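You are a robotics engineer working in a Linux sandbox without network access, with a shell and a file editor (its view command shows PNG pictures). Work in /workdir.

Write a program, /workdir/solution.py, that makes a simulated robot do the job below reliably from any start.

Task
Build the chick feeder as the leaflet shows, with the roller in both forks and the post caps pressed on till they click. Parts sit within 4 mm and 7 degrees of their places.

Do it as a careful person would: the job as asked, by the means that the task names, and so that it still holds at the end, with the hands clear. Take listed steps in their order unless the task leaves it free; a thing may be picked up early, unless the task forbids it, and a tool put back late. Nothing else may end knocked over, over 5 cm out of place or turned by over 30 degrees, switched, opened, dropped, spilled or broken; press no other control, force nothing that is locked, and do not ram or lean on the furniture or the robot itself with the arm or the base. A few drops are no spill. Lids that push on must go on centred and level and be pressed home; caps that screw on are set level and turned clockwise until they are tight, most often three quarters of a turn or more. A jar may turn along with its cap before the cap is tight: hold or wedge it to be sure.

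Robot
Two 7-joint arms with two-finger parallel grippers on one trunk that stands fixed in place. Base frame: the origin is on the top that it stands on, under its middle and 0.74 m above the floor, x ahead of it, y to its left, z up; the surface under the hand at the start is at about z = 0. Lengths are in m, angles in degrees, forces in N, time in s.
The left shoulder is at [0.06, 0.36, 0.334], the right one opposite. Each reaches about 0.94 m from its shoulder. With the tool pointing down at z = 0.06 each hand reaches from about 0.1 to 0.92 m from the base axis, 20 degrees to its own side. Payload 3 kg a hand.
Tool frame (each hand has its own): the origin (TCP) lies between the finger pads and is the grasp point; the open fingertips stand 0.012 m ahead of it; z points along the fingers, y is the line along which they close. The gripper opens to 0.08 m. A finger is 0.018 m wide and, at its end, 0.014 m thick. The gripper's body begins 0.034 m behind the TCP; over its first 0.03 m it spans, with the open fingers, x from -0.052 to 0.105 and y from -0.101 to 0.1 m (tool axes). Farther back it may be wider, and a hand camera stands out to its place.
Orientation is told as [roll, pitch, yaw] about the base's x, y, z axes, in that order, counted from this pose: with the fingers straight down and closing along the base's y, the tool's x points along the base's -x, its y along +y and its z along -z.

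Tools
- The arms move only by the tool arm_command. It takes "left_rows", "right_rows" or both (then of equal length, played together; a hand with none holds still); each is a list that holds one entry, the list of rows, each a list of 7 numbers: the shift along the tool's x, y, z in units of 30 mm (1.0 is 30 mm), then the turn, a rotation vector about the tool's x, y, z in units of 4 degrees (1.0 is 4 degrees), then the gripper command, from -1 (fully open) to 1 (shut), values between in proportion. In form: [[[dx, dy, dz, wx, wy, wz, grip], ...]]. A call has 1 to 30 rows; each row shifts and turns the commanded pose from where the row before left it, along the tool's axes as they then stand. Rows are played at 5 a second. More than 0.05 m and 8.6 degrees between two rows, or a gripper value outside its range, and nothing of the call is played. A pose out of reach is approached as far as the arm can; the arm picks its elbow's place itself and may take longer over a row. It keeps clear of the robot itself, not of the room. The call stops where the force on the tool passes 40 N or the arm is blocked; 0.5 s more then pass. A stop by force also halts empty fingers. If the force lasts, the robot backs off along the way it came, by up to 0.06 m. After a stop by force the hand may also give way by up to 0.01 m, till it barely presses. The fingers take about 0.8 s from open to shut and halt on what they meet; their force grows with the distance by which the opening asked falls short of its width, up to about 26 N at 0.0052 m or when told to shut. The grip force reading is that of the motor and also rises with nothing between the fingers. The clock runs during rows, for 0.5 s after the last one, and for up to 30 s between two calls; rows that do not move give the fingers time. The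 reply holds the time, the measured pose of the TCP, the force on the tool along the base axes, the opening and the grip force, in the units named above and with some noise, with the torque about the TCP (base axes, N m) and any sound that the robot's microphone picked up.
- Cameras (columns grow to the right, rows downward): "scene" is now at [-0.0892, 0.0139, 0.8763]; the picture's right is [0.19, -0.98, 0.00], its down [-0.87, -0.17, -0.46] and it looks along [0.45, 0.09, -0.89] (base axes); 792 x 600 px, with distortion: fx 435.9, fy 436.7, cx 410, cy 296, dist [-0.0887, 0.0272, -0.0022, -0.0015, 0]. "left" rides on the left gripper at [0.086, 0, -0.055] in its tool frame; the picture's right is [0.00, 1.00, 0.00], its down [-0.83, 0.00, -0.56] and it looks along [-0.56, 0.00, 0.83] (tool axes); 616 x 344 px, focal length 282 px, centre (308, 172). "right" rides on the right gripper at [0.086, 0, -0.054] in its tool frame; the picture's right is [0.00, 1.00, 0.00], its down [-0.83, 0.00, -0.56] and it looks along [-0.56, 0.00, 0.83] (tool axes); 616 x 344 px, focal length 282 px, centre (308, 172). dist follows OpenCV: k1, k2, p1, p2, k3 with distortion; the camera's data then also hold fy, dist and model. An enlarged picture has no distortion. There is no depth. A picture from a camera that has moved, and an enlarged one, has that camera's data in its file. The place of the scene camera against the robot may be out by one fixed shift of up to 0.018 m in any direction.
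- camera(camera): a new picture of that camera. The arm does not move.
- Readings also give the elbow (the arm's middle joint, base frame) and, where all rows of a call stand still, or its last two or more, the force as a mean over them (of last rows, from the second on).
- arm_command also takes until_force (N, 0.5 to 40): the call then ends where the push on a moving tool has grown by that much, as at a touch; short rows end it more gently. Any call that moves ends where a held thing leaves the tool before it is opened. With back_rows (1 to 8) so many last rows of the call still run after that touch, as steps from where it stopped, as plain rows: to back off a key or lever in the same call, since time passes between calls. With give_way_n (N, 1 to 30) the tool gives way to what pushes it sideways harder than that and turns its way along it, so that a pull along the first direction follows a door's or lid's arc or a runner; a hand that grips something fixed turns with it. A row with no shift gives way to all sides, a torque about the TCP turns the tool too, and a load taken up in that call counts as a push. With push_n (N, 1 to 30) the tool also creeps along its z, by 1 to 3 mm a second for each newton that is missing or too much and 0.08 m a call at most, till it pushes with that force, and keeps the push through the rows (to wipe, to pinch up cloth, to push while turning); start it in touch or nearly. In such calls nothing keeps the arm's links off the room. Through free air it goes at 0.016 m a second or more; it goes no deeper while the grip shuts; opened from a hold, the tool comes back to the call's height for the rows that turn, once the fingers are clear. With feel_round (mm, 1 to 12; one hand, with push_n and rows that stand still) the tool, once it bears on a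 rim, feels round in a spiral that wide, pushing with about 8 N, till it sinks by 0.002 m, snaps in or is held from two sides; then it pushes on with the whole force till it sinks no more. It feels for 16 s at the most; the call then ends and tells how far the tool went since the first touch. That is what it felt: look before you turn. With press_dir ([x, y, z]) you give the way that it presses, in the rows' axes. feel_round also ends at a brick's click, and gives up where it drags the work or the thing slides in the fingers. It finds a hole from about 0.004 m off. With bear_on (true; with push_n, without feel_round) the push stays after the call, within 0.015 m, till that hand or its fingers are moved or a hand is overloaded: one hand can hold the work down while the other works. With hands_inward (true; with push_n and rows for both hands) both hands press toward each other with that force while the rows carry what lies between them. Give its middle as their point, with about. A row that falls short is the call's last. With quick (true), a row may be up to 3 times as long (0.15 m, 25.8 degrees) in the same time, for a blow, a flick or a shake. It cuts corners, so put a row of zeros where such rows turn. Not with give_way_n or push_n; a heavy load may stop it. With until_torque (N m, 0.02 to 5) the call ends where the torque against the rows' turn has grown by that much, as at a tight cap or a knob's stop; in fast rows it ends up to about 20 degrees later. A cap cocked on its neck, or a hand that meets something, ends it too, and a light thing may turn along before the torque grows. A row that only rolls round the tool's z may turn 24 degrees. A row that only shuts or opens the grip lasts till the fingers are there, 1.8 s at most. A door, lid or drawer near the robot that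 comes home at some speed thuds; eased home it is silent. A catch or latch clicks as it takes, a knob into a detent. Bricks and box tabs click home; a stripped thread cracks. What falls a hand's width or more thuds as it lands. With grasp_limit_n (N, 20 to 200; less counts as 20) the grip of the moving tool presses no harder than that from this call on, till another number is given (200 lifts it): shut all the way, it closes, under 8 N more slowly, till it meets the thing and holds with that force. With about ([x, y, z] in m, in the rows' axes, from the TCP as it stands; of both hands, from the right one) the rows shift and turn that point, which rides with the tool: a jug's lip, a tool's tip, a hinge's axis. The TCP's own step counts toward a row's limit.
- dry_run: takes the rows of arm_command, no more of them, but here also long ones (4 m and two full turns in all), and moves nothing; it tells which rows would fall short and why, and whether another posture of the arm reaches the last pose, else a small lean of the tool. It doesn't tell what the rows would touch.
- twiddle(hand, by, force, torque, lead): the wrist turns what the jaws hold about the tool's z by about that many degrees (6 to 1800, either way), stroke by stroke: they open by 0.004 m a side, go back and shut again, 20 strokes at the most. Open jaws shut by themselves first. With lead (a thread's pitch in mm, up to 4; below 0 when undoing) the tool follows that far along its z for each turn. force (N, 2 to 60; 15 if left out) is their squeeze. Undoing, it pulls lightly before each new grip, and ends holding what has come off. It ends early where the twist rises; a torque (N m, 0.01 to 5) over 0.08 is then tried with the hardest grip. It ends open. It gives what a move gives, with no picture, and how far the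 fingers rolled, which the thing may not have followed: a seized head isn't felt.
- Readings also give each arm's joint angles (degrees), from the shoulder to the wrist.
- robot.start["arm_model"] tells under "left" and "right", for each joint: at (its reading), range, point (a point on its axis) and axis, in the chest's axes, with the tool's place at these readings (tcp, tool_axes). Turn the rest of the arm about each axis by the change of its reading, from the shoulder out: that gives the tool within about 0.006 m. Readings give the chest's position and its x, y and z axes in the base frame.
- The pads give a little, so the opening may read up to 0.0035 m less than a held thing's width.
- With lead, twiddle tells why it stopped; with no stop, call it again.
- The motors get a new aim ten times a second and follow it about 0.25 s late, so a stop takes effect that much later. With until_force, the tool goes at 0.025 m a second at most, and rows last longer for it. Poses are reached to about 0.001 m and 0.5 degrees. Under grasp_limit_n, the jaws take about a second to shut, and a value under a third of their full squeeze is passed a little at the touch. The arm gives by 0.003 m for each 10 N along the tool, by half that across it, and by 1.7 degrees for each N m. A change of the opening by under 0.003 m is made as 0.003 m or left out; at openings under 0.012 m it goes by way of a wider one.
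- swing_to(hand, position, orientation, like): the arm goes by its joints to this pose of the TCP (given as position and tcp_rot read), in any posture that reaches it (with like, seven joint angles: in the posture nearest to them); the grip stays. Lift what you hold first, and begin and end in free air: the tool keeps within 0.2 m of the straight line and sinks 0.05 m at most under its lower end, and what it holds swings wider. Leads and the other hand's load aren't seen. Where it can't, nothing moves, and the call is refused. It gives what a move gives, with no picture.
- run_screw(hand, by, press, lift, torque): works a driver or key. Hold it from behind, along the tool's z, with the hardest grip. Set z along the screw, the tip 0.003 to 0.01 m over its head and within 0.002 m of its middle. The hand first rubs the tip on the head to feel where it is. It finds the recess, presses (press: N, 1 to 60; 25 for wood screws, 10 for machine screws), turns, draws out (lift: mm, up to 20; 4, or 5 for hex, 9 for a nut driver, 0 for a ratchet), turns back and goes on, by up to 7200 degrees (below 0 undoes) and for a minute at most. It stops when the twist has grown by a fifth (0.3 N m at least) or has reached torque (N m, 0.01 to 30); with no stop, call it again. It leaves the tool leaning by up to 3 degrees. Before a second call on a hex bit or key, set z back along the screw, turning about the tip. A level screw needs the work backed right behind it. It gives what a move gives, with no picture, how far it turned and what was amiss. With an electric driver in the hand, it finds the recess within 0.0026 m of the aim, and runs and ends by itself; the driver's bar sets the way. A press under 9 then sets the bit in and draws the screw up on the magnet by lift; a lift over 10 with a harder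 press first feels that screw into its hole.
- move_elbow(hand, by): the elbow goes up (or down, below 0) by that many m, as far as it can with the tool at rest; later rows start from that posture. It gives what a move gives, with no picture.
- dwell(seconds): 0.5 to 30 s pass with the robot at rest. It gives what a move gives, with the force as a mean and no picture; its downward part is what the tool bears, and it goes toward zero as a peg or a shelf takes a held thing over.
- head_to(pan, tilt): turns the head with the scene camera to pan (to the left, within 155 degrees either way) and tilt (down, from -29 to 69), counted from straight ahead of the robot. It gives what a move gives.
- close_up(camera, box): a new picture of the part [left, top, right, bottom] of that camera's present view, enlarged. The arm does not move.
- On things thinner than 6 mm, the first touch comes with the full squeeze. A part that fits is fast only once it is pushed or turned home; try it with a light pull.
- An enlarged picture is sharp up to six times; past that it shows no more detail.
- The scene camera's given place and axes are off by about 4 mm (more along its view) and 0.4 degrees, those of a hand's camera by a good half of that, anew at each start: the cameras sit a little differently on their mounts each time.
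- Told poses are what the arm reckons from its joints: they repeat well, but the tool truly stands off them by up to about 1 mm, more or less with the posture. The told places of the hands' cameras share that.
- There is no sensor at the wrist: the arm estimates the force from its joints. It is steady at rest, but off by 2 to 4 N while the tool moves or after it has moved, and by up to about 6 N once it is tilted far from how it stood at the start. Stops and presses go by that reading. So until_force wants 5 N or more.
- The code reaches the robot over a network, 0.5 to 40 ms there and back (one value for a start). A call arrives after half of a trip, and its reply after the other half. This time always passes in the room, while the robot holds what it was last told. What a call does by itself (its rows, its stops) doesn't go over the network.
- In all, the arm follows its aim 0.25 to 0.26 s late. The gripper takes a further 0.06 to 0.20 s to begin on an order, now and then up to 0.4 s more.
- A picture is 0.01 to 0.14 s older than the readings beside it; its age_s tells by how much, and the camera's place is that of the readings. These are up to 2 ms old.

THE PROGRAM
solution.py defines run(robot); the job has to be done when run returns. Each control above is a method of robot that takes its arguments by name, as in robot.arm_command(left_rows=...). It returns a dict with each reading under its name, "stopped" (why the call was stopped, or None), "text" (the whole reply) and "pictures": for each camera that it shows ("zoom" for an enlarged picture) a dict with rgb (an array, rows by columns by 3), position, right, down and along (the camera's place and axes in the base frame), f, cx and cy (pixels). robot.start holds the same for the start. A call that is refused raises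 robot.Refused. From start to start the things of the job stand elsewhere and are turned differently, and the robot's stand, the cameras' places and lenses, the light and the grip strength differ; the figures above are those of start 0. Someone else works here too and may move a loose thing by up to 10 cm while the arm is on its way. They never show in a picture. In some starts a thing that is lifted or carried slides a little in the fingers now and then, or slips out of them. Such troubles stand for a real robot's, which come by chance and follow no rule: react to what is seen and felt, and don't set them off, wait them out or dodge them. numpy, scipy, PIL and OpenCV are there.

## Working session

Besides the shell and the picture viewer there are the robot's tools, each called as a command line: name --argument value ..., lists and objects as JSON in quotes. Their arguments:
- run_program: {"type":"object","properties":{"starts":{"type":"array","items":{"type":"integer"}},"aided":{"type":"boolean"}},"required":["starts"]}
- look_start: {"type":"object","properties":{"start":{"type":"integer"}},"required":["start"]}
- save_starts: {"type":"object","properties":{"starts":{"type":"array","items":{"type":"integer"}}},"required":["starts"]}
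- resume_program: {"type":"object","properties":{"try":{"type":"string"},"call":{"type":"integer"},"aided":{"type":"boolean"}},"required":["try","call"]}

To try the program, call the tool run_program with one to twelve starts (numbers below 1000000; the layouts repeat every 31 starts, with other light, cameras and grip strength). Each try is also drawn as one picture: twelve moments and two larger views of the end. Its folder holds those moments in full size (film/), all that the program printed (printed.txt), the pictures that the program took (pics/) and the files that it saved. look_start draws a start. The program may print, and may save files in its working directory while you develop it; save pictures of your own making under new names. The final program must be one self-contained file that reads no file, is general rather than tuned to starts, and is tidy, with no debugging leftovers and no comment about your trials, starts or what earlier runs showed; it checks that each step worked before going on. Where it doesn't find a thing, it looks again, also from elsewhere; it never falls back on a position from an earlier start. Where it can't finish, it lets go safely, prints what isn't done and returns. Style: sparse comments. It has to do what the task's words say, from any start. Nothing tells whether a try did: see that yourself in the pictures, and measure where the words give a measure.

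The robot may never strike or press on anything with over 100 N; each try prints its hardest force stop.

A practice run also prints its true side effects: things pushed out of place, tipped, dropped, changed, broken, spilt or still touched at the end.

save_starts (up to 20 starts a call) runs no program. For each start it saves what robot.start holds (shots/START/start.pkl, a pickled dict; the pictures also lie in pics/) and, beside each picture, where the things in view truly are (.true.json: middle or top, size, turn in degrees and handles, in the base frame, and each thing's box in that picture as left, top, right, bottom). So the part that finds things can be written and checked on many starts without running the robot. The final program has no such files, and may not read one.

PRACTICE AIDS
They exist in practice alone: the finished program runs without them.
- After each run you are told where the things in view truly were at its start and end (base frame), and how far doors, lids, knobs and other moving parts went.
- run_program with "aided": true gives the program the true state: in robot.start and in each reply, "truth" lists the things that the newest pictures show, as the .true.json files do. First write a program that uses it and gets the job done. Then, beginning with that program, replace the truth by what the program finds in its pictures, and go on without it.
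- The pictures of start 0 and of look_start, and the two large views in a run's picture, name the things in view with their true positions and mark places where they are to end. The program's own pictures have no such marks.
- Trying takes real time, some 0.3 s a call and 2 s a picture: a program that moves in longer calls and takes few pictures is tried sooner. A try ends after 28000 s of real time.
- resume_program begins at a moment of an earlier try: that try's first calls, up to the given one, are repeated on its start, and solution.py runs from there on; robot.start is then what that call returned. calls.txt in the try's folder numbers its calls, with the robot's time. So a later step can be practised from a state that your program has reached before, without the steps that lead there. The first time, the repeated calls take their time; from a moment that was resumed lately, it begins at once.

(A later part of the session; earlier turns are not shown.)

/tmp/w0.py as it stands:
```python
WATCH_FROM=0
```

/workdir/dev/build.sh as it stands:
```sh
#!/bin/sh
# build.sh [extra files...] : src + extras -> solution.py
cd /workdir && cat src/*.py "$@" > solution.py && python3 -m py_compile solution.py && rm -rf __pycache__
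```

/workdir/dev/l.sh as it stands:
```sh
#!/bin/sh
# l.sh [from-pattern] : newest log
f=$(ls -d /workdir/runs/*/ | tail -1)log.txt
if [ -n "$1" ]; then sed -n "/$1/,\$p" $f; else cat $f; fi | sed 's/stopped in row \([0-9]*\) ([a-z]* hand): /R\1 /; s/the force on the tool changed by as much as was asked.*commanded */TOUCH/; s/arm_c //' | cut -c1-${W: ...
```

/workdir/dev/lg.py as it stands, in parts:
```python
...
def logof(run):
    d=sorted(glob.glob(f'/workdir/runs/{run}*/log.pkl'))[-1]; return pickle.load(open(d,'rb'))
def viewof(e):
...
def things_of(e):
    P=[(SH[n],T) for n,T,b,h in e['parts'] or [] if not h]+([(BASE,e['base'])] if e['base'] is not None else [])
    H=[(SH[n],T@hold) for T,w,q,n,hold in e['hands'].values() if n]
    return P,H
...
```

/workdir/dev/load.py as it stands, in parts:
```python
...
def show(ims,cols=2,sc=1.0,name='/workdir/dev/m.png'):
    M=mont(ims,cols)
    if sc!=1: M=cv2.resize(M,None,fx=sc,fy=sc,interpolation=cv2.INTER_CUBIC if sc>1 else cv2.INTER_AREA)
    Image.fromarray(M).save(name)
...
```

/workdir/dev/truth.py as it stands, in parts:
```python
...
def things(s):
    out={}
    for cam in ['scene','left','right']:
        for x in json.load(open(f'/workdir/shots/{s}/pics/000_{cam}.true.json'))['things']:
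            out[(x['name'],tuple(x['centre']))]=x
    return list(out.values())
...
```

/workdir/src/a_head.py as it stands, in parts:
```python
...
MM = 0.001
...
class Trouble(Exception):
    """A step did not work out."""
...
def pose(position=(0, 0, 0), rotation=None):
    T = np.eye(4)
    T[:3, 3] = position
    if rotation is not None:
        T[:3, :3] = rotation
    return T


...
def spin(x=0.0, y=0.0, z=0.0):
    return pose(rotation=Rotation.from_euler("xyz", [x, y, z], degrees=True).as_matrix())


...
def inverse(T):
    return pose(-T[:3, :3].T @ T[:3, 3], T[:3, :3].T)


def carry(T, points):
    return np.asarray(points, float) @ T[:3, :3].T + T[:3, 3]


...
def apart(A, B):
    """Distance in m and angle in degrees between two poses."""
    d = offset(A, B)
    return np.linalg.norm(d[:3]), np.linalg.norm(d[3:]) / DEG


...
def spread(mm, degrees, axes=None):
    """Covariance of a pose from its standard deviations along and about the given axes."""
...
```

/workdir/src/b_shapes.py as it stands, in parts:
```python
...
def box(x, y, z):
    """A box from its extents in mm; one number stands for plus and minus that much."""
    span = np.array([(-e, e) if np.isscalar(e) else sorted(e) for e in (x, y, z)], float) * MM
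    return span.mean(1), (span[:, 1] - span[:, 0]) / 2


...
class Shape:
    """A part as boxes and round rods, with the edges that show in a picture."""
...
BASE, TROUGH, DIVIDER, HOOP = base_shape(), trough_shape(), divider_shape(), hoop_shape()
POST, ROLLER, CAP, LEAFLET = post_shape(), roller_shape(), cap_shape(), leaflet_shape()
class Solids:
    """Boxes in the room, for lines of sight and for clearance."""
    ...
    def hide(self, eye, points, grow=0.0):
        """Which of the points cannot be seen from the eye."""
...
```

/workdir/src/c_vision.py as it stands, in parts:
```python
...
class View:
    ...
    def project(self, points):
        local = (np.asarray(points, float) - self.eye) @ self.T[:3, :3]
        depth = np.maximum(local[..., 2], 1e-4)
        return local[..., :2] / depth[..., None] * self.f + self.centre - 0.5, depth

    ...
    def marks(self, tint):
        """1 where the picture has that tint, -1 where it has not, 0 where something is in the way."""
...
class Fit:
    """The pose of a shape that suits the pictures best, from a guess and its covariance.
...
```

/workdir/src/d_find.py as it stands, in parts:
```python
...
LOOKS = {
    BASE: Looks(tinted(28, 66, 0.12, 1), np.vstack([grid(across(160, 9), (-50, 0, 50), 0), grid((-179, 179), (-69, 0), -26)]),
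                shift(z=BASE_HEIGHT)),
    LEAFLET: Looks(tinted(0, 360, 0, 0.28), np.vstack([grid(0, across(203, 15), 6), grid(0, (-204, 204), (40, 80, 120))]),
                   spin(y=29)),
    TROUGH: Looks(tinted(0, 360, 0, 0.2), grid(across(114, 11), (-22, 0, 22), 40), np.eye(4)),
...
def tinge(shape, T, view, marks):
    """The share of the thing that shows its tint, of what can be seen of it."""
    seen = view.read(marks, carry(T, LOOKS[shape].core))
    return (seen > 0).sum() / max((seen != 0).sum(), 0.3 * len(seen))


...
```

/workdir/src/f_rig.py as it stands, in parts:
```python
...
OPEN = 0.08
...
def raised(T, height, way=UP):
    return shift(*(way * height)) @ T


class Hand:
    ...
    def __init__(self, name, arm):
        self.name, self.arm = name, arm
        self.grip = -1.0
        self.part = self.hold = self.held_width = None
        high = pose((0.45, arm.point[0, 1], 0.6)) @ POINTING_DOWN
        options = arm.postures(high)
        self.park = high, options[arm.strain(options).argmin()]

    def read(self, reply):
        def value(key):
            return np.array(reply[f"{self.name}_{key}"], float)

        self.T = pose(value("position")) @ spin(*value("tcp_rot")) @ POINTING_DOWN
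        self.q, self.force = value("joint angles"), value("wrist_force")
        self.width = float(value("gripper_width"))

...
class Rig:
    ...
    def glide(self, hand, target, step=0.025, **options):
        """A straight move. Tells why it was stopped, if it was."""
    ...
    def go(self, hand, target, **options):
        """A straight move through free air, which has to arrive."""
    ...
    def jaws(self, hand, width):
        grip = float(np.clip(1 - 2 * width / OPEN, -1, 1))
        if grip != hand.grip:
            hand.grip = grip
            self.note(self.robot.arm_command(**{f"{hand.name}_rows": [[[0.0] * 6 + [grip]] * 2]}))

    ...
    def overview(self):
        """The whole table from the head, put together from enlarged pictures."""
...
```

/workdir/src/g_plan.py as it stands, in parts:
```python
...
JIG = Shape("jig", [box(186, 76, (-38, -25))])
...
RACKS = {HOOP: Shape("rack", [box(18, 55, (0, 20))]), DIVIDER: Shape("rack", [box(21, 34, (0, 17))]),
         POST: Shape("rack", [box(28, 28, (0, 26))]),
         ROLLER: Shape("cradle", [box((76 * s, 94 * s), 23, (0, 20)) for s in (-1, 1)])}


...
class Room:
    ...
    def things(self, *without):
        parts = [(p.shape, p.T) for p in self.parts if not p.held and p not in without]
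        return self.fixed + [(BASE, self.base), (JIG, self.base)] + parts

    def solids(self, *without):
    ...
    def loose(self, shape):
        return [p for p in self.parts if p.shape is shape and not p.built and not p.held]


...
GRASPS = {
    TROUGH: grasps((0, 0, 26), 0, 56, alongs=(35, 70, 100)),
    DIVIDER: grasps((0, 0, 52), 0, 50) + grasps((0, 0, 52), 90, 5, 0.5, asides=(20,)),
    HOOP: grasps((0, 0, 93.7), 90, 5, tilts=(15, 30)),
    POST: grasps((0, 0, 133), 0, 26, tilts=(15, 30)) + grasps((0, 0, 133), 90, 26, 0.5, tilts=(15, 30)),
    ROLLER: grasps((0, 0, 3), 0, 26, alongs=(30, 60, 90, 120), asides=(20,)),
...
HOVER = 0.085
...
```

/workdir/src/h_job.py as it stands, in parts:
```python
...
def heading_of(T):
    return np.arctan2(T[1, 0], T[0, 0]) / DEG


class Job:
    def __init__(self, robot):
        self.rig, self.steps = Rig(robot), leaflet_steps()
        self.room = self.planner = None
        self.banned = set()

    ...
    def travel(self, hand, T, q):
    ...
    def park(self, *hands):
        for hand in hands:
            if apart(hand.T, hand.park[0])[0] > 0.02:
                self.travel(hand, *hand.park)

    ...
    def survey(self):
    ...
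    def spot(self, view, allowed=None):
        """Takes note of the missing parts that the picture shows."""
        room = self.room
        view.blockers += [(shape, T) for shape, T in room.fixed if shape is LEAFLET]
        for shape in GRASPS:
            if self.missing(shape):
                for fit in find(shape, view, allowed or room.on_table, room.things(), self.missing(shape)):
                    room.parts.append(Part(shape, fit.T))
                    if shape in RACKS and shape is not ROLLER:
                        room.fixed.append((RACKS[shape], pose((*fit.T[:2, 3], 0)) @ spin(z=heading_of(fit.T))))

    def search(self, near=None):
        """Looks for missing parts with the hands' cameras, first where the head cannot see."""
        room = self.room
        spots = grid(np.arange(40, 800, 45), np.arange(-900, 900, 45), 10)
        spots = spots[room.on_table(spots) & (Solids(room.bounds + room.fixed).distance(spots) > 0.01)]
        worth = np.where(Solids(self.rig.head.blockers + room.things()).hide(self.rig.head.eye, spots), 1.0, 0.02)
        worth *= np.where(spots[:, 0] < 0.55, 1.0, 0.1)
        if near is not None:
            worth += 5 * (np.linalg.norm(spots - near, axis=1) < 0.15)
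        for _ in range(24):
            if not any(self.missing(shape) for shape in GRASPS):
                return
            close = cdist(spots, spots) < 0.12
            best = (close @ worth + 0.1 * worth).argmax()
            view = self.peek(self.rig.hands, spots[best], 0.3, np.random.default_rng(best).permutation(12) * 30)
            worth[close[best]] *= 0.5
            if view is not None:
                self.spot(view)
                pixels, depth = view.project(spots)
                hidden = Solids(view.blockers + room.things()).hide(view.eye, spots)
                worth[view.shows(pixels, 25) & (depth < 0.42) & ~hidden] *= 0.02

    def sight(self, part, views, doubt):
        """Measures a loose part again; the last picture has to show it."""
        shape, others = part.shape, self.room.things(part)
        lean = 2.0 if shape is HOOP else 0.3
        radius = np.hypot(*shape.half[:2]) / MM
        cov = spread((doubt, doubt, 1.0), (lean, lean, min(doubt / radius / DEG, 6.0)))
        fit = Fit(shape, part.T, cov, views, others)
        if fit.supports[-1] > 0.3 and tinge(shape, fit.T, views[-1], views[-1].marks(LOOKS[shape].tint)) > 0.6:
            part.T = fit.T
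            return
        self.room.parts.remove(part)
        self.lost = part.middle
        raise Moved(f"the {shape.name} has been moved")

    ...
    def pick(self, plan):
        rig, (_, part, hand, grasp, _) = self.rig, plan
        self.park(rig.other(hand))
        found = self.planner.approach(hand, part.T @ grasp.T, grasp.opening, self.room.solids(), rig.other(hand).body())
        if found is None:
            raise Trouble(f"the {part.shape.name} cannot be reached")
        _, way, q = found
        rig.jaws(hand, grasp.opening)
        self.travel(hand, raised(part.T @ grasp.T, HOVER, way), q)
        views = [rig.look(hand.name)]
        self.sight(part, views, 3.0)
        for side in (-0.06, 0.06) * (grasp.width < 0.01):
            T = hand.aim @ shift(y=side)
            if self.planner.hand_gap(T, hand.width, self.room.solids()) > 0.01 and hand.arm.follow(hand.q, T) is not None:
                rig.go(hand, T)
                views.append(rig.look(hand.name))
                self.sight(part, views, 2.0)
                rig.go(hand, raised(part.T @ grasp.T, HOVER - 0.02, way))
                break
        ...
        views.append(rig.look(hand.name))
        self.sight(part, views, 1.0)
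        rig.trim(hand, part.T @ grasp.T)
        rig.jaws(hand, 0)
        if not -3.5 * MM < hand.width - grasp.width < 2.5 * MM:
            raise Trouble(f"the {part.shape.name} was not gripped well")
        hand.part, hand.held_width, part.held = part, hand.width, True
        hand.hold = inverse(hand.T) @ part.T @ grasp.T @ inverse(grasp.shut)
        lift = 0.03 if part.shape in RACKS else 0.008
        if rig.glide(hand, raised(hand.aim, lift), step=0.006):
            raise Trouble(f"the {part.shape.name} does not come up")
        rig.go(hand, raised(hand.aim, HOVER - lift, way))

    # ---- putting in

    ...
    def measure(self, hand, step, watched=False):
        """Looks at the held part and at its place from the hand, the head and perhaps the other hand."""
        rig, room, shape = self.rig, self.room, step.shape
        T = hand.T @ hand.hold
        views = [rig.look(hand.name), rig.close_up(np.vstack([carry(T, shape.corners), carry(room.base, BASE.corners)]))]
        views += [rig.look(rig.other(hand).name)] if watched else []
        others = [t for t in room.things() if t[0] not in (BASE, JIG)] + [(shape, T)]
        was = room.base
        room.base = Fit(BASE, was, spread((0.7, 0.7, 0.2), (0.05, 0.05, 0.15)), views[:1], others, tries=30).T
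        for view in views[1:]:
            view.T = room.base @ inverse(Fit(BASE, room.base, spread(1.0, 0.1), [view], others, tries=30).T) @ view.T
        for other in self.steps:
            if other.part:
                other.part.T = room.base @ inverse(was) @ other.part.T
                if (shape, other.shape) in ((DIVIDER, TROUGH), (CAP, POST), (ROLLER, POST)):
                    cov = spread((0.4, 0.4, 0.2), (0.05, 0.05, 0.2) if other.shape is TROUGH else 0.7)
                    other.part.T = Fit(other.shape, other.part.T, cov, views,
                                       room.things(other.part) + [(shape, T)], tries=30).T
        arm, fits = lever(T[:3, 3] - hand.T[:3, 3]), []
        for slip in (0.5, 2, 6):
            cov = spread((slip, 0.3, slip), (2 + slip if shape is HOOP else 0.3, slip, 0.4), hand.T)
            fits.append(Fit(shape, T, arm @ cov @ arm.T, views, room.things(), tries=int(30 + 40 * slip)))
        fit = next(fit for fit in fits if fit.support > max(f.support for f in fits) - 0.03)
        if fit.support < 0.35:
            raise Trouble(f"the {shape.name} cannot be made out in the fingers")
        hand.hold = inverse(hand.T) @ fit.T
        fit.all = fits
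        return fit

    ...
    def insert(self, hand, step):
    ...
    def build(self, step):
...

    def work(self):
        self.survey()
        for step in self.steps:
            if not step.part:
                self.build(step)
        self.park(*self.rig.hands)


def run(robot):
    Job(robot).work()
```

run_program --starts '[0]' --aided true

```text
start 0: the program ran to its end; ended at 58 s after 34 calls; force stops 0; side effects: none; picture: runs/018_start0/film.png
truly, at the start (base frame, m): feed trough middle [0.217, 0.078, 0.02], turned 73.0 degrees; wire hoop middle [0.415, -0.15, 0.052], turned -90.0 degrees; wire hoop middle [0.415, -0.194, 0.052], turned -90.0 degrees; wire hoop middle [0.415, -0.238, 0.052], turned -90.0 degrees; wire hoop middle [0.415, -0.282, 0.052], turned -90.0 degrees; wire hoop middle [0.415, -0.326, 0.052], turned -90.0 degrees; trough divider middle [0.28, -0.15, 0.033], turned -90.0 degrees; forked post middle [0.375, 0.48, 0.076], turned -90.0 degrees; trough divider middle [0.28, -0.2, 0.033], turned -90.0 degrees; forked post middle [0.375, 0.405, 0.076], turned -90.0 degrees; guard roller middle [0.34, 0.335, 0.017], turned 0.0 degrees; post cap middle [0.511, -0.026, 0.009], turned -123.0 degrees; post cap middle [0.275, -0.345, 0.009], turned -86.0 degrees; leaflet middle [0.667, 0.109, 0.133], turned -85.0 degrees; feeder base middle [0.385, 0.09, 0.019], turned -90.0 degrees
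truly, at the end (base frame, m): feed trough middle [0.168, 0.104, 0.02], turned 77.0 degrees; wire hoop middle [0.415, -0.15, 0.052], turned -90.0 degrees; wire hoop middle [0.415, -0.194, 0.052], turned -90.0 degrees; wire hoop middle [0.415, -0.238, 0.052], turned -90.0 degrees; wire hoop middle [0.415, -0.282, 0.052], turned -90.0 degrees; wire hoop middle [0.415, -0.326, 0.052], turned -90.0 degrees; trough divider middle [0.28, -0.15, 0.033], turned -90.0 degrees; forked post middle [0.375, 0.48, 0.076], turned -90.0 degrees; trough divider middle [0.28, -0.2, 0.033], turned -90.0 degrees; forked post middle [0.375, 0.405, 0.076], turned -90.0 degrees; guard roller middle [0.34, 0.335, 0.017], turned 0.0 degrees; post cap middle [0.511, -0.026, 0.009], turned -123.0 degrees; post cap middle [0.275, -0.345, 0.009], turned -86.0 degrees; feeder base middle [0.385, 0.09, 0.019], turned -90.0 degrees; leaflet middle [0.667, 0.109, 0.133], turned -85.0 degrees
y", line 1396, in sight
    raise Moved(f"the {shape.name} has been moved")
<run_path>.Moved: the trough has been moved
```

```bash
cd /workdir && python3 - <<'E'
p='src/h_job.py'; s=open(p).read()
s=s.replace('''    def sight(self, part, views, doubt):''','''    def review(self):
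        """Looks over the table again, forgets the parts that have gone from their places and finds them anew."""
        room = self.room
        self.park(*self.rig.hands)
        view = self.rig.overview()
        self.anchor(view)
        for part in [p for shape in GRASPS for p in room.loose(shape)]:
            around = Solids(view.blockers + room.things(part))
            hidden = around.hide(view.eye, carry(part.T, LOOKS[part.shape].core)).mean()
            if hidden < 0.3 and tinge(part.shape, part.T, view, view.marks(LOOKS[part.shape].tint)) < 0.4:
                self.forget(part)
        self.spot(view)
        self.search()

    def anchor(self, view, held=()):
        """Corrects a picture's pose so that it shows the base where it is known to be."""
        room = self.room
        others = [t for t in room.things() if t[0] not in (BASE, JIG)] + list(held)
        view.T = room.base @ inverse(Fit(BASE, room.base, spread(1.0, 0.1), [view], others, tries=30).T) @ view.T

    def forget(self, part):
        self.room.parts.remove(part)
        self.lost = part.middle

    def sight(self, part, views, doubt):''')
s=s.replace('''        self.room.parts.remove(part)
        self.lost = part.middle
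        raise Moved''','''        self.forget(part)
        raise Moved''')
s=s.replace('''            view.T = room.base @ inverse(Fit(BASE, room.base, spread(1.0, 0.1), [view], others, tries=30).T) @ view.T
        for other''','''            self.anchor(view, [(shape, T)])
        for other''')
s=s.replace("def search(self, near=None):","def search(self):").replace('''        if near is not None:
            worth += 5 * (np.linalg.norm(spots - near, axis=1) < 0.15)''','''        if self.lost is not None:
            worth += 5 * (np.linalg.norm(spots - self.lost, axis=1) < 0.15)''')
s=s.replace("self.room = self.planner = None\n","self.room = self.planner = self.lost = None\n")
s=s.replace('''        rig.jaws(hand, grasp.opening)
        self.travel(hand, raised(part.T @ grasp.T, HOVER, way), q)
''','''        rig.jaws(hand, grasp.opening)
        self.travel(hand, raised(part.T @ grasp.T, HOVER, way), q)
        hand.way_out = hand.aim
''')
s=s.replace('''        rig.go(hand, raised(hand.aim, HOVER - lift, way))
''','''        rig.go(hand, raised(hand.aim, HOVER - lift, way))
        hand.way_out = None
''')
old=s[s.index("    def work(self):"):s.index("def run(robot)")]
new='''    def recover(self):
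        for hand in self.rig.hands:
            if hand.part:
                raise Trouble("holding")
            if hand.way_out is not None:
                self.rig.jaws(hand, max(hand.width + 12 * MM, OPEN * (1 - hand.grip) / 2))
                self.rig.glide(hand, hand.way_out, step=0.01)
                hand.way_out = None
        self.review()

    def work(self):
        self.survey()
        for step in self.steps:
            for _ in range(4):
                if step.part:
                    break
                try:
                    self.build(step)
                except Trouble:
                    self.recover()
            if not step.part:
                raise Trouble("gave up")
        self.park(*self.rig.hands)


'''
s=s.replace(old,new)
s=s.replace('''                    if shape in RACKS and shape is not ROLLER:
                        room.fixed.append((RACKS[shape], pose((*fit.T[:2, 3], 0)) @ spin(z=heading_of(fit.T))))''','''                    rack = pose((*fit.T[:2, 3], 0)) @ spin(z=heading_of(fit.T))
                    if shape in RACKS and all(apart(rack, T)[0] > 0.02 for _, T in room.fixed):
                        room.fixed.append((RACKS[shape], rack))''')
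open(p,'w').write(s)
p='src/f_rig.py'; s=open(p).read()
s=s.replace("self.part = self.hold = self.held_width = None","self.part = self.hold = self.held_width = self.way_out = None")
open(p,'w').write(s)
E
python3 - <<'E'
import sys; sys.path.insert(0,'/workdir/dev')
from truth import *
print([(s,[ (x['centre'][2]) for x in things(s) if x['name']=='guard roller']) for s in range(31)])
E
dev/build.sh dev/dbg.py /tmp/w0.py
```

```text
src/g_plan.py:9:         ROLLER: Shape("cradle", [box((76 * s, 94 * s), 23, (0, 20)) for s in (-1, 1)])}
[(0, [0.017]), (1, [0.017]), (2, [0.013]), (3, [0.017]), (4, [0.017]), (5, [0.017]), (6, [0.017]), (7, [0.017]), (8, [0.013]), (9, [0.017]), (10, [0.017]), (11, [0.017]), (12, [0.017]), (13, [0.013]), (14, [0.013]), (15, [0.013]), (16, [0.013]), (17, [0.013]), (18, [0.013]), (19, [0.013]), (20, [0.017]), (21, [0.017]), (22, [0.017]), (23, [0.017]), (24, [0.017]), (25, [0.013]), (26, [0.013]), (27, [0.017]), (28, [0.017]), (29, [0.013]), (30, [0.013])]
```

```bash
cd /workdir && python3 - <<'E'
p='src/g_plan.py'; s=open(p).read()
s=s.replace('''         POST: Shape("rack", [box(28, 28, (0, 26))]),
         ROLLER: Shape("cradle", [box((76 * s, 94 * s), 23, (0, 20)) for s in (-1, 1)])}
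''','''         POST: Shape("rack", [box(28, 28, (0, 26))])}
CRADLE = Shape("cradle", [box((76 * s, 94 * s), 23, (-17, 3)) for s in (-1, 1)])
''')
s=s.replace('''        return self.fixed + [(BASE, self.base), (JIG, self.base)] + parts
''','''        cradles = [(CRADLE, p.T) for p in self.loose(ROLLER) if p.T[2, 3] > 14.5 * MM]
        return self.fixed + [(BASE, self.base), (JIG, self.base)] + parts + cradles
''')
open(p,'w').write(s)
p='src/h_job.py'; s=open(p).read()
s=s.replace("lift = 0.03 if part.shape in RACKS else 0.008","lift = 0.008 if part.shape in (TROUGH, CAP) else 0.03")
open(p,'w').write(s)
E
dev/build.sh dev/dbg.py /tmp/w0.py
```

```text
(no output)
```

run_program --starts '[0]' --aided true

```text
start 0: the program ran to its end; ended at 610 s after 560 calls; force stops 0; side effects: none; picture: runs/019_start0/film.png
truly, at the start (base frame, m): feed trough middle [0.217, 0.078, 0.02], turned 73.0 degrees; wire hoop middle [0.415, -0.15, 0.052], turned -90.0 degrees; wire hoop middle [0.415, -0.194, 0.052], turned -90.0 degrees; wire hoop middle [0.415, -0.238, 0.052], turned -90.0 degrees; wire hoop middle [0.415, -0.282, 0.052], turned -90.0 degrees; wire hoop middle [0.415, -0.326, 0.052], turned -90.0 degrees; trough divider middle [0.28, -0.15, 0.033], turned -90.0 degrees; forked post middle [0.375, 0.48, 0.076], turned -90.0 degrees; trough divider middle [0.28, -0.2, 0.033], turned -90.0 degrees; forked post middle [0.375, 0.405, 0.076], turned -90.0 degrees; guard roller middle [0.34, 0.335, 0.017], turned 0.0 degrees; post cap middle [0.511, -0.026, 0.009], turned -123.0 degrees; post cap middle [0.275, -0.345, 0.009], turned -86.0 degrees; leaflet middle [0.667, 0.109, 0.133], turned -85.0 degrees; feeder base middle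 [0.385, 0.09, 0.019], turned -90.0 degrees
truly, at the end (base frame, m): feed trough middle [0.385, 0.091, 0.051], turned 90.0 degrees; wire hoop middle [0.385, -0.006, 0.064], turned -90.0 degrees; wire hoop middle [0.386, 0.091, 0.064], turned -90.0 degrees; wire hoop middle [0.385, 0.042, 0.064], turned -90.0 degrees; wire hoop middle [0.386, 0.137, 0.064], turned -90.0 degrees; wire hoop middle [0.385, 0.186, 0.064], turned -90.0 degrees; trough divider middle [0.385, 0.067, 0.063], turned -90.0 degrees; forked post middle [0.385, -0.054, 0.087], turned 90.0 degrees; trough divider middle [0.385, 0.114, 0.063], turned -90.0 degrees; forked post middle [0.385, 0.233, 0.087], turned -90.0 degrees; guard roller middle [0.385, 0.092, 0.136], turned -90.0 degrees; post cap middle [0.511, -0.026, 0.009], turned -123.0 degrees; post cap middle [0.385, -0.054, 0.16], turned -90.0 degrees; feeder base middle [0.385, 0.09, 0.019], turned -90.0 degrees; leaflet middle [0.667, 0.109, 0.133], turned -85.0 degrees
se Trouble(f"there is no clear way for the {hand.name} arm")
<run_path>.Trouble: there is no clear way for the left arm
```

```bash
cd /workdir && dev/l.sh "PICK hoop" | grep -v "sight pic" | grep -v "^  #.*until_force': 7" | sed 's/dbase \[[^]]*\]//' | awk '/PICK hoop/{n++} n!=2&&n!=3&&n!=4||/lower|BUILT|!!|watch/' | cut -c1-200
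```

```text
#142 t=178 PICK hoop left cost 0.3 tool [0.0 0.0 93.7][0.0 -0.0 90.0] part [415.2 -147.0 3.5][0.4 3.3 -90.1]
  #144 t=182 swing r {} [558.4 -363.0 261.8] F [-1.9, -0.1, -0.9] w 0.0699  ['posture off 11: [33.7, 0.8, -42.5, 129.2, 32.0, 61.4, -104.7] vs [  45.    1.  -54.  129.   32.   62. -105.]']
  held [3.9] hold vs nominal [0.22 -0.56 0.43][0.04 -0.09 -0.23]
  measure pic 60 sup [0.69 0.81] [71 69 73] dhold [-0.75 4.17 -0.22][2.32 0.28 -0.41] vs seat [-1.27 3.55 61.42][2.27 0.38 -0.48]  err[-0.8 0.2 2.7] tilt 2
  watch True [385.1 -184.4 148.8][-0.2 -35.0 90.4] t=208
  measure pic 63 sup [0.74 0.64 0.78] [71 76 76] dhold [0.93 -0.29 -2.80][-0.09 0.29 -0.17] vs seat [0.63 0.08 21.88][-0.12 0.47 -0.15]  err[-0.1 0.4 -0.9] tilt 0
  #175 t=213 l {'until_force': 6} [384.3 -5.9 129.4] F [1.4, 1.3, 1.2] w 0.0037  
  lower ->16.0 (entry 22) False
  #176 t=216 l {'until_force': 10} [384.6 -7.1 112.5] F [1.0, 0.8, 4.6] w 0.0037  
  lower ->-0.9 (entry 22) False
  measure pic 66 sup [0.71 0.00 0.68] [69 70 69] dhold [-0.71 2.28 -0.16][1.38 0.29 0.08] vs seat [-0.31 0.30 -1.03][1.16 0.26 -0.04]  err[-0.1 0.6 -0.9] tilt 1
  BUILT hoop [-0.45 0.52 -0.60][0.16 -0.36 0.40] err[-0.8 0.6 -0.5] tilt 0
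  watch False [450.0 360.1 599.9][-0.1 0.2 -0.1] t=244
  lower ->16.6 (entry 22) False
  lower ->-1.0 (entry 22) False
  BUILT hoop [0.27 -1.05 0.24][-0.81 0.60 0.05] err[0.4 -0.6 0.6] tilt 0
  watch False [450.0 360.1 599.9][-0.1 0.2 -0.1] t=277
  lower ->16.4 (entry 22) False
  lower ->1.0 (entry 22) True
  BUILT hoop [-0.10 -0.16 0.34][-1.84 -0.57 0.66] err[-1.6 0.5 0.7] tilt 2
  watch False [450.4 -359.7 599.8][0.2 0.0 -0.1] t=314
  lower ->16.2 (entry 22) False
  lower ->-1.1 (entry 22) False
  BUILT hoop [0.08 -0.63 0.28][0.18 -0.46 -0.06] err[-0.4 -0.3 0.4] tilt 0
#281 t=325 PICK hoop left cost 0.8 tool [0.0 0.0 93.7][0.0 -0.0 90.0] part [415.3 -323.6 3.5][0.8 2.9 -90.2]
  held [3.9] hold vs nominal [-0.33 -0.17 0.10][-0.21 0.08 0.01]
  measure pic 107 sup [0.63 0.84] [65 68 68] dhold [0.66 0.65 -0.77][0.12 -0.71 -0.03] vs seat [0.58 0.49 61.48][0.08 -0.74 -0.02]  err[-0.2 0.8 -1.5] tilt 0
  watch True [385.5 -22.7 208.7][-0.1 -25.1 90.0] t=352
  measure pic 110 sup [0.67 0.81 0.77] [74 73 73] dhold [0.13 0.36 0.33][0.16 0.11 0.11] vs seat [-0.18 -0.13 24.99][0.23 0.06 0.16]  err[-0.2 1.2 -0.7] tilt 1
  #308 t=355 l {'until_force': 6} [385.3 185.6 127.2] F [0.5, 0.7, 0.4] w 0.0039  
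  lower ->16.7 (entry 22) False
  #309 t=358 l {'until_force': 10} [384.5 185.8 109.3] F [1.2, 1.0, 0.4] w 0.0039 R16 TOUCH
  lower ->-1.2 (entry 22) True
  measure pic 113 sup [0.69 0.42 0.63] [65 65 65] dhold [-0.00 1.36 -0.39][0.81 0.06 0.11] vs seat [-0.14 1.04 -1.56][1.04 0.02 0.28]  err[-0.2 0.7 -1.3] tilt 0
  BUILT hoop [-0.51 -0.97 -0.79][-0.23 -0.61 -0.52] err[-1.1 -0.3 -0.6] tilt 0
#315 t=362 PICK post left cost 1.5 tool [0.0 0.0 133.0][0.0 -0.0 180.0] part [376.8 481.5 3.3][-0.1 0.0 -90.9]
  held [25.8] hold vs nominal [-0.23 0.03 -0.49][0.05 -0.01 0.07]
  measure pic 120 sup [0.67 0.29] [62 62 62] dhold [0.22 0.53 0.65][0.35 -0.10 -0.00] vs seat [-0.79 0.44 64.49][0.17 0.02 -0.33]  err[0.2 -0.4 -0.7] tilt 0
  watch True [553.5 -113.0 149.5][0.0 -34.9 160.3] t=393
  measure pic 123 sup [0.65 0.06 0.61] [60 62 62] dhold [0.03 0.63 0.49][-0.12 -0.01 -0.08] vs seat [-0.51 0.74 27.38][-0.24 0.01 -0.01]  err[-0.2 0.4 0.2] tilt 1
  #347 t=398 l {'until_force': 6} [384.6 -51.8 163.6] F [0.8, 0.6, -0.5] w 0.0258  
  lower ->17.9 (entry 24) False
  #348 t=402 l {'until_force': 10} [385.2 -53.1 145.5] F [0.1, 1.5, 6.1] w 0.0258  
  lower ->-0.2 (entry 24) False
  measure pic 126 sup [0.63 0.00 0.60] [61 62 62] dhold [-0.17 0.01 0.26][-0.04 0.07 -0.05] vs seat [-0.34 0.38 -0.00][0.03 0.18 -0.04]  err[0.1 0.4 0.9] tilt 0
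  BUILT post [-0.24 -0.31 -1.04][0.19 0.03 0.10] err[0.0 -0.5 -1.1] tilt 0
#354 t=406 PICK post right cost 1.7 tool [0.0 0.0 134.9][0.0 -15.0 180.0] part [376.5 405.9 3.4][-0.1 -0.0 -90.6]
  !! Moved the post has been moved
#371 t=425 PICK post right cost 1.7 tool [0.0 0.0 134.9][0.0 -15.0 180.0] part [375.6 404.8 3.5][-0.0 -0.1 -89.9]
  !! Moved the post has been moved
#386 t=441 PICK post right cost 1.7 tool [0.0 0.0 134.9][0.0 -15.0 180.0] part [375.8 405.1 3.2][-0.0 -0.1 -90.1]
  held [25.8] hold vs nominal [0.44 0.38 -0.34][-0.08 0.23 -0.08]
  measure pic 149 sup [0.64 0.67] [65 66 66] dhold [0.36 1.16 0.36][0.50 -0.11 -0.15] vs seat [1.23 1.46 64.62][0.60 -0.07 -0.35]  err[-0.3 -0.1 0.4] tilt 1
  #405 t=469 swing l {} [504.4 334.9 238.5] F [2.6, 1.5, -0.5] w 0.0398  ['posture off 9: [17.7, 1.0, -20.4, 130.1, 16.4, 70.2, -150.9] vs [  27.    1.  -30.  130.   16.   70. -151.]']
  watch True [504.4 335.0 178.2][0.2 -25.0 -139.8] t=470
  measure pic 152 sup [0.61 0.72 0.75] [69 69 69] dhold [0.08 -0.19 -0.04][-0.01 -0.01 -0.20] vs seat [0.19 0.58 26.88][0.09 -0.09 -0.03]  err[-0.3 0.5 0.6] tilt 0
  #412 t=474 r {'until_force': 6} [384.6 232.3 166.4] F [-1.3, 2.0, -0.9] w 0.0258  
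  lower ->17.8 (entry 24) False
  #413 t=478 r {'until_force': 10} [385.1 232.3 148.6] F [-2.0, 1.0, 2.7] w 0.0255  
  lower ->-0.0 (entry 24) False
  measure pic 155 sup [0.63 0.00 0.72] [68 68 68] dhold [-0.42 0.25 -0.09][0.05 0.21 -0.08] vs seat [0.27 -0.47 -0.12][0.04 0.03 -0.08]  err[0.0 0.3 0.6] tilt 0
  BUILT post [-0.04 -0.28 -0.89][-0.20 0.07 0.03] err[-0.2 -0.2 -1.1] tilt 0
#419 t=481 PICK roller right cost 2.8 tool [0.0 0.0 4.9][0.0 15.0 180.0] part [344.4 337.0 15.1][-0.0 0.0 -0.2]
  #420 t=484 swing l {} [578.8 380.8 397.9] F [2.6, 1.8, -0.5] w 0.0398  ['posture off 28: [34.2, -0.7, -39.2, 107.7, 7.3, 83.8, -63.4] vs [ 62.  -1. -67. 108.   7.  84. -63.]']
  held [25.3] hold vs nominal [-0.18 -0.07 -0.67][-0.07 0.18 -0.11]
  measure pic 162 sup [0.68 0.65] [67 68 68] dhold [-0.08 -0.01 0.30][-0.18 -0.00 -0.10] vs seat [-0.76 0.00 76.84][-0.13 -0.13 0.03]  err[0.1 -4.2 1.2] tilt 0
  watch True [552.9 28.7 284.1][-0.1 -35.2 159.9] t=510
  measure pic 165 sup [0.81 0.71 0.55] [64 64 64] dhold [-0.08 0.03 -0.22][0.43 0.01 0.03] vs seat [-0.08 0.01 38.72][0.30 -0.13 0.08]  err[-0.2 -4.1 1.1] tilt 0
  #448 t=514 r {'until_force': 6} [384.9 89.8 171.0] F [0.1, -1.6, 1.0] w 0.0253  
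  lower ->30.4 (entry 36) False
  #449 t=518 r {'until_force': 10} [385.0 89.9 160.0] F [-0.7, 0.3, 0.4] w 0.0253 R14 TOUCH
  lower ->19.4 (entry 36) True
  measure pic 168 sup [0.72 0.75 0.69] [41 71 71] dhold [0.00 0.56 -0.16][7.26 -0.00 -0.07] vs seat [0.05 0.76 19.24][7.37 -0.33 0.04]  err[-0.1 -4.2 0.6] tilt 7
  measure pic 171 sup [0.81 0.69 0.67] [71 71 71] dhold [0.00 0.01 -0.19][-0.18 0.00 -0.02] vs seat [-0.10 -0.12 41.63][7.19 -0.33 -0.06]  err[-0.3 -4.1 0.0] tilt 7
  measure pic 174 sup [0.83 0.65 0.59] [66 65 65] dhold [-0.01 0.01 0.16][0.15 -0.00 0.02] vs seat [-0.11 0.32 38.79][0.05 0.15 -0.09]  err[-0.2 -3.3 0.2] tilt 0
  #463 t=525 r {'until_force': 6} [385.2 90.7 171.4] F [-0.2, -0.2, 0.9] w 0.0253  
  lower ->30.5 (entry 36) False
  #464 t=529 r {'until_force': 10} [385.5 90.0 160.0] F [-1.1, -0.3, 1.0] w 0.0253 R16 TOUCH
  lower ->19.1 (entry 36) True
  measure pic 177 sup [0.60 0.79 0.82] [53 74 75] dhold [-0.02 0.55 0.06][7.02 -0.04 0.00] vs seat [0.65 0.98 19.15][7.37 0.04 -0.16]  err[-0.6 -3.1 0.5] tilt 7
  measure pic 180 sup [0.71 0.58 0.70] [68 68 68] dhold [0.06 0.02 -0.21][-0.05 -0.02 -0.06] vs seat [-0.06 0.82 41.92][7.33 0.01 -0.21]  err[0.1 -2.9 0.3] tilt 7
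  measure pic 183 sup [0.68 0.89 0.55] [67 67 67] dhold [-0.06 -0.01 -0.03][-0.11 0.03 0.14] vs seat [-0.02 -0.31 39.10][0.12 0.06 0.29]  err[-0.0 -3.1 0.5] tilt 0
  #480 t=538 r {'until_force': 6} [384.7 89.3 171.7] F [-0.7, -1.8, -1.4] w 0.0253  
  lower ->30.5 (entry 36) False
  #481 t=544 r {'until_force': 10} [385.0 91.3 141.4] F [-1.4, -1.7, 4.3] w 0.0253  
  lower ->0.2 (entry 36) False
  measure pic 186 sup [0.73 0.74 0.89] [80 80 80] dhold [-0.00 0.00 0.29][0.06 -0.02 -0.06] vs seat [-0.08 1.33 0.48][0.18 -0.05 -0.00]  err[-0.1 -3.3 0.9] tilt 0
  BUILT roller [-0.19 0.00 0.16][-0.03 0.00 0.06] err[-0.2 -2.7 0.6] tilt 0
#487 t=547 PICK cap left cost 0.7 tool [0.0 0.0 15.0][0.0 -0.0 90.0] part [274.7 -346.1 -0.5][0.0 -0.0 94.1]
  !! Trouble there is no clear way for the right arm
#496 t=556 PICK cap left cost 0.8 tool [0.0 0.0 15.0][0.0 -0.0 90.0] part [274.7 -346.1 -0.5][0.0 -0.0 94.1]
  held [32.9] hold vs nominal [0.11 0.23 -0.46][-0.04 0.16 0.11]
  measure pic 200 sup [0.86 0.00] [86 86 87] dhold [-0.43 0.03 0.10][0.02 -0.18 0.00] vs seat [-1.12 2.49 51.06][-0.56 -0.04 -0.37]  err[-0.8 -0.4 -0.7] tilt 0
  watch True [487.7 -174.3 299.8][0.0 -25.1 130.5] t=582
  measure pic 203 sup [0.82 0.00 0.52] [67 68 68] dhold [0.10 0.05 0.20][-0.01 -0.02 -0.01] vs seat [-0.14 -0.06 14.37][-0.22 -0.07 0.13]  err[-0.9 0.2 -0.5] tilt 1
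  #521 t=585 l {'until_force': 6} [386.0 -55.1 173.2] F [1.8, 1.9, 1.6] w 0.0329 R6 TOUCHp 
  lower ->10.8 (entry 11) True
  measure pic 206 sup [0.81 0.00 0.73] [77 79 79] dhold [0.47 0.02 0.12][-0.01 -0.11 0.03] vs seat [0.08 -0.86 16.73][0.09 -0.14 0.14]  err[-0.2 0.1 -0.2] tilt 1
  measure pic 209 sup [0.81 0.00 0.61] [71 71 71] dhold [-0.10 -0.03 0.10][-0.03 0.09 0.03] vs seat [0.19 -0.04 14.34][0.16 -0.13 0.21]  err[-0.1 0.2 0.4] tilt 1
  #532 t=590 l {'until_force': 6} [385.6 -54.2 173.1] F [2.0, 1.3, 0.7] w 0.0329 R6 TOUCHp 
  lower ->11.0 (entry 11) True
  measure pic 212 sup [0.81 0.00 0.77] [79 79 79] dhold [0.08 -0.02 0.05][-0.03 0.06 0.05] vs seat [0.26 -0.16 16.96][0.03 -0.03 0.37]  err[-0.4 -0.1 0.0] tilt 1
  measure pic 215 sup [0.83 0.00 0.64] [73 73 73] dhold [0.09 0.02 -0.12][0.02 -0.08 0.04] vs seat [0.03 -0.12 13.83][0.01 -0.09 -0.01]  err[-0.1 -0.2 -0.1] tilt 1
  #543 t=596 l {'until_force': 6} [386.2 -54.2 172.9] F [1.5, 1.7, 0.7] w 0.0329 R7 TOUCHp 
  lower ->10.7 (entry 11) True
  measure pic 218 sup [0.83 0.00 0.74] [78 79 79] dhold [0.12 0.01 0.09][-0.04 -0.09 -0.02] vs seat [0.41 -0.38 17.07][0.10 -0.16 -0.10]  err[0.1 -0.1 0.1] tilt 1
  measure pic 221 sup [0.83 0.00 0.62] [72 72 72] dhold [-0.01 -0.03 -0.01][-0.02 -0.00 0.05] vs seat [-0.26 0.17 13.98][0.13 -0.17 -0.06]  err[-0.7 0.5 -0.0] tilt 1
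  #552 t=601 l {'until_force': 6} [385.1 -53.4 167.5] F [1.4, 1.3, -0.5] w 0.0329  
  lower ->5.5 (entry 11) False
  #553 t=603 l {'until_force': 10} [386.0 -53.9 166.3] F [1.2, 2.1, 1.1] w 0.0329 R7 TOUCHp 
  lower ->4.3 (entry 11) True
  #554 t=606 l {'until_force': 24} [386.1 -54.2 164.9] F [-1.0, 4.7, 21.6] w 0.0329  ['heard: snap']
  measure pic 224 sup [0.81 0.00 0.66] [73 73 73] dhold [-0.21 0.05 0.07][0.01 0.02 -0.03] vs seat [-0.37 0.02 2.93][-0.21 -0.62 0.23]  err[-0.8 -0.3 -0.1] tilt 1
  BUILT cap [-2.88 0.75 1.54][-0.05 -0.35 0.05] err[-1.3 0.4 -1.4] tilt 0
#560 t=610 PICK cap right cost 2.2 tool [0.0 0.0 15.0][0.0 -0.0 180.0] part [512.4 -25.9 -0.4][-0.0 0.0 -31.9]
  !! Trouble there is no clear way for the left arm
  !! Trouble there is no clear way for the left arm
Traceback (most recent call last):
  File "solution.py", line 1606, in work
    self.build(step)
    ~~~~~~~~~~^^^^^^
  File "solution.py", line 1654, in g
    r=f(self,*a,**k)
  File "solution.py", line 1654, in g
    r=f(self,*a,**k)
  File "solution.py", line 1581, in build
    self.pick(plan)
    ~~~~~~~~~^^^^^^
  File "solution.py", line 1654, in g
    r=f(self,*a,**k)
  File "solution.py", line 1427, in pick
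    self.park(rig.other(hand))
    ~~~~~~~~~^^^^^^^^^^^^^^^^^
  File "solution.py", line 1279, in park
    self.travel(hand, *hand.park)
    ~~~~~~~~~~~^^^^^^^^^^^^^^^^^^
  File "solution.py", line 1267, in travel
    raise Trouble(f"there is no clear way for the {hand.name} arm")
<run_path>.Trouble: there is no clear way for the left arm

During handling of the above exception, another exception occurred:

Traceback (most recent call last):
  File "solution.py", line 1698, in run
    try: _run(spy)
         ~~~~^^^^^
  File "solution.py", line 1615, in run
    Job(robot).work()
    ~~~~~~~~~~~~~~~^^
  File "solution.py", line 1608, in work
    self.recover()
    ~~~~~~~~~~~~^^
  File "solution.py", line 1597, in recover
    self.review()
    ~~~~~~~~~~~^^
  File "solution.py", line 1389, in review
    self.park(*self.rig.hands)
    ~~~~~~~~~^^^^^^^^^^^^^^^^^
  File "solution.py", line 1279, in park
    self.travel(hand, *hand.park)
    ~~~~~~~~~~~^^^^^^^^^^^^^^^^^^
  File "solution.py", line 1267, in travel
    raise Trouble(f"there is no clear way for the {hand.name} arm")
<run_path>.Trouble: there is no clear way for the left arm

END t=610 calls 560 real 567 cpu 60
```

```bash
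cd /workdir && dev/l.sh "#354 t" | grep -n "sight pic" | head -12; cd dev && python3 - <<'E'
from lg import *
L=logof('019'); print([(k,e['cam'][0]) for k,e in enumerate(L) if 128<k<165 and e['cam']!='scene'])
E
python3 lg.py 019 3 0.62 130 138 159 161 162 163 164 166 186
```

```text
6:  sight pic 146 [-1.17 -0.42 -0.34][-0.19 -0.01 -0.52] err[-0.4 0.0 -0.6] tilt 0
7:  sight pic 147 [-0.25 -0.14 0.17][-0.08 0.10 0.11] err[-0.5 0.0 -0.5] tilt 0
9:  sight pic 148 [0.14 -0.37 0.07][-0.09 -0.03 0.31] err[-0.4 -0.2 -0.4] tilt 0
23:  sight pic 159 [-0.01 -2.16 0.31][-0.00 -0.04 0.11] err[4.4 -0.1 -1.6] tilt 0
24:  sight pic 160 [-0.00 0.13 0.85][0.01 -0.06 0.01] err[4.4 -0.0 -0.7] tilt 0
26:  sight pic 161 [-0.00 -0.01 1.19][-0.00 -0.08 -0.02] err[4.4 -0.0 0.5] tilt 0
54:  sight pic 197 [-0.59 0.50 -0.79][0.01 -0.11 0.52] err[-0.9 -0.7 -1.3] tilt 0
55:  sight pic 198 [0.04 0.20 0.46][0.03 0.03 -0.13] err[-0.8 -0.5 -0.8] tilt 0
57:  sight pic 199 [0.25 -0.04 0.38][0.02 -0.08 -0.05] err[-0.6 -0.5 -0.4] tilt 0
[(129, 'l'), (130, 'r'), (138, 'r'), (146, 'r'), (147, 'r'), (148, 'r'), (149, 'r'), (151, 'l'), (152, 'r'), (154, 'l'), (155, 'r'), (157, 'l'), (158, 'r'), (159, 'r'), (160, 'r'), (161, 'r'), (162, 'r'), (164, 'l')]
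```

View /workdir/dev/m.png

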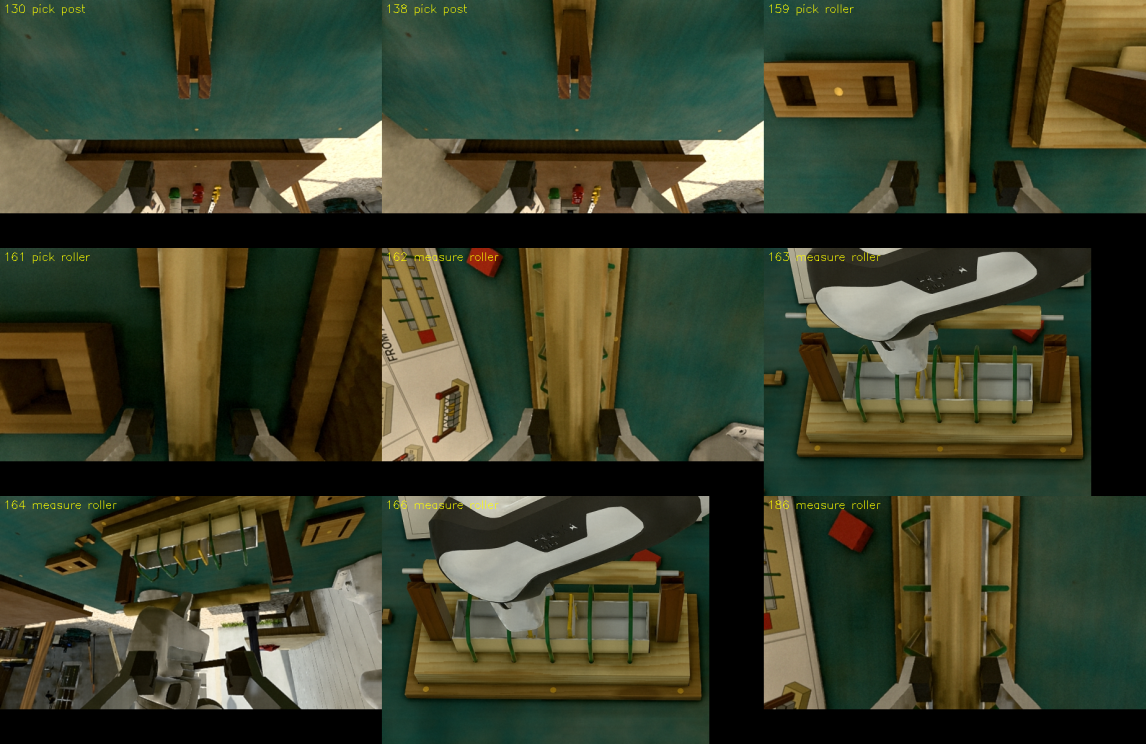

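```bash
cd /workdir/dev && cat > t19.py <<'E'
from lg import *
L=logof('019')
for k in (117,118,119,130,138,146,147,148):
    e=L[k]; v=viewof(e); P,H=things_of(e); Th=e['hands'][e['cam']][0]
    T=min((T for s,T in P if s is POST),key=lambda T:np.linalg.norm(T[:2,3]-Th[:2,3]))
    f=Fit(POST,T,spread((3,3,1),(.3,.3,6)),[v],[x for x in P if x[1] is not T]); m=v.marks(LOOKS[POST].tint)
    rgb=cv2.GaussianBlur(v.rgb.astype(np.float32),(0,0),.8)*np.float32(v.balance); hsv=cv2.cvtColor(rgb,cv2.COLOR_RGB2HSV); x=v.read(hsv,carry(f.T,LOOKS[POST].core))
    print(k,e['cam'],round(f.support,2),round(tinge(POST,f.T,v,m),2),np.round(v.balance,2),np.percentile(x,(10,50,90),axis=0).T.round(2).tolist())
e=L[163]; v=viewof(e); P,H=things_of(e); T=H[0][1]; ims=[]
for s in(-1,1):
    c=np.rint(v.project(carry(T,(s*.135,0,0)))[0]).astype(int); ims.append(cv2.resize(np.clip(v.rgb[c[1]-50:c[1]+50,max(c[0]-70,0):c[0]+70]*1.3,0,255).astype(np.uint8),None,fx=3,fy=3,interpolation=cv2.INTER_CUBIC))
show(ims,2)
E
python3 t19.py
```

```text
117 left 0.68 0.88 [0.93 1.   1.19] [[30.55, 33.16, 36.84], [0.78, 0.97, 0.99], [47.63, 49.86, 61.2]]
118 left 0.61 0.92 [0.93 1.   1.19] [[30.11, 32.21, 35.24], [0.76, 0.98, 0.99], [42.0, 46.13, 50.45]]
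119 left 0.56 0.92 [0.93 1.   1.19] [[27.83, 30.78, 33.74], [0.95, 0.99, 1.0], [32.92, 38.96, 42.0]]
130 right 0.68 0.5 [0.89 1.   1.19] [[29.21, 36.79, 39.56], [0.6, 0.97, 0.98], [50.72, 55.65, 70.45]]
138 right 0.67 0.46 [0.89 1.   1.19] [[28.73, 36.73, 39.15], [0.59, 0.95, 0.98], [50.78, 57.28, 73.19]]
146 right 0.61 0.62 [0.89 1.   1.19] [[30.1, 35.68, 38.23], [0.61, 0.95, 0.99], [45.02, 50.58, 62.39]]
147 right 0.61 0.88 [0.89 1.   1.19] [[31.11, 33.56, 36.59], [0.94, 0.97, 0.99], [39.85, 44.99, 47.86]]
148 right 0.6 0.92 [0.89 1.   1.19] [[32.18, 33.31, 35.82], [0.93, 0.98, 1.0], [39.37, 43.7, 46.83]]
```

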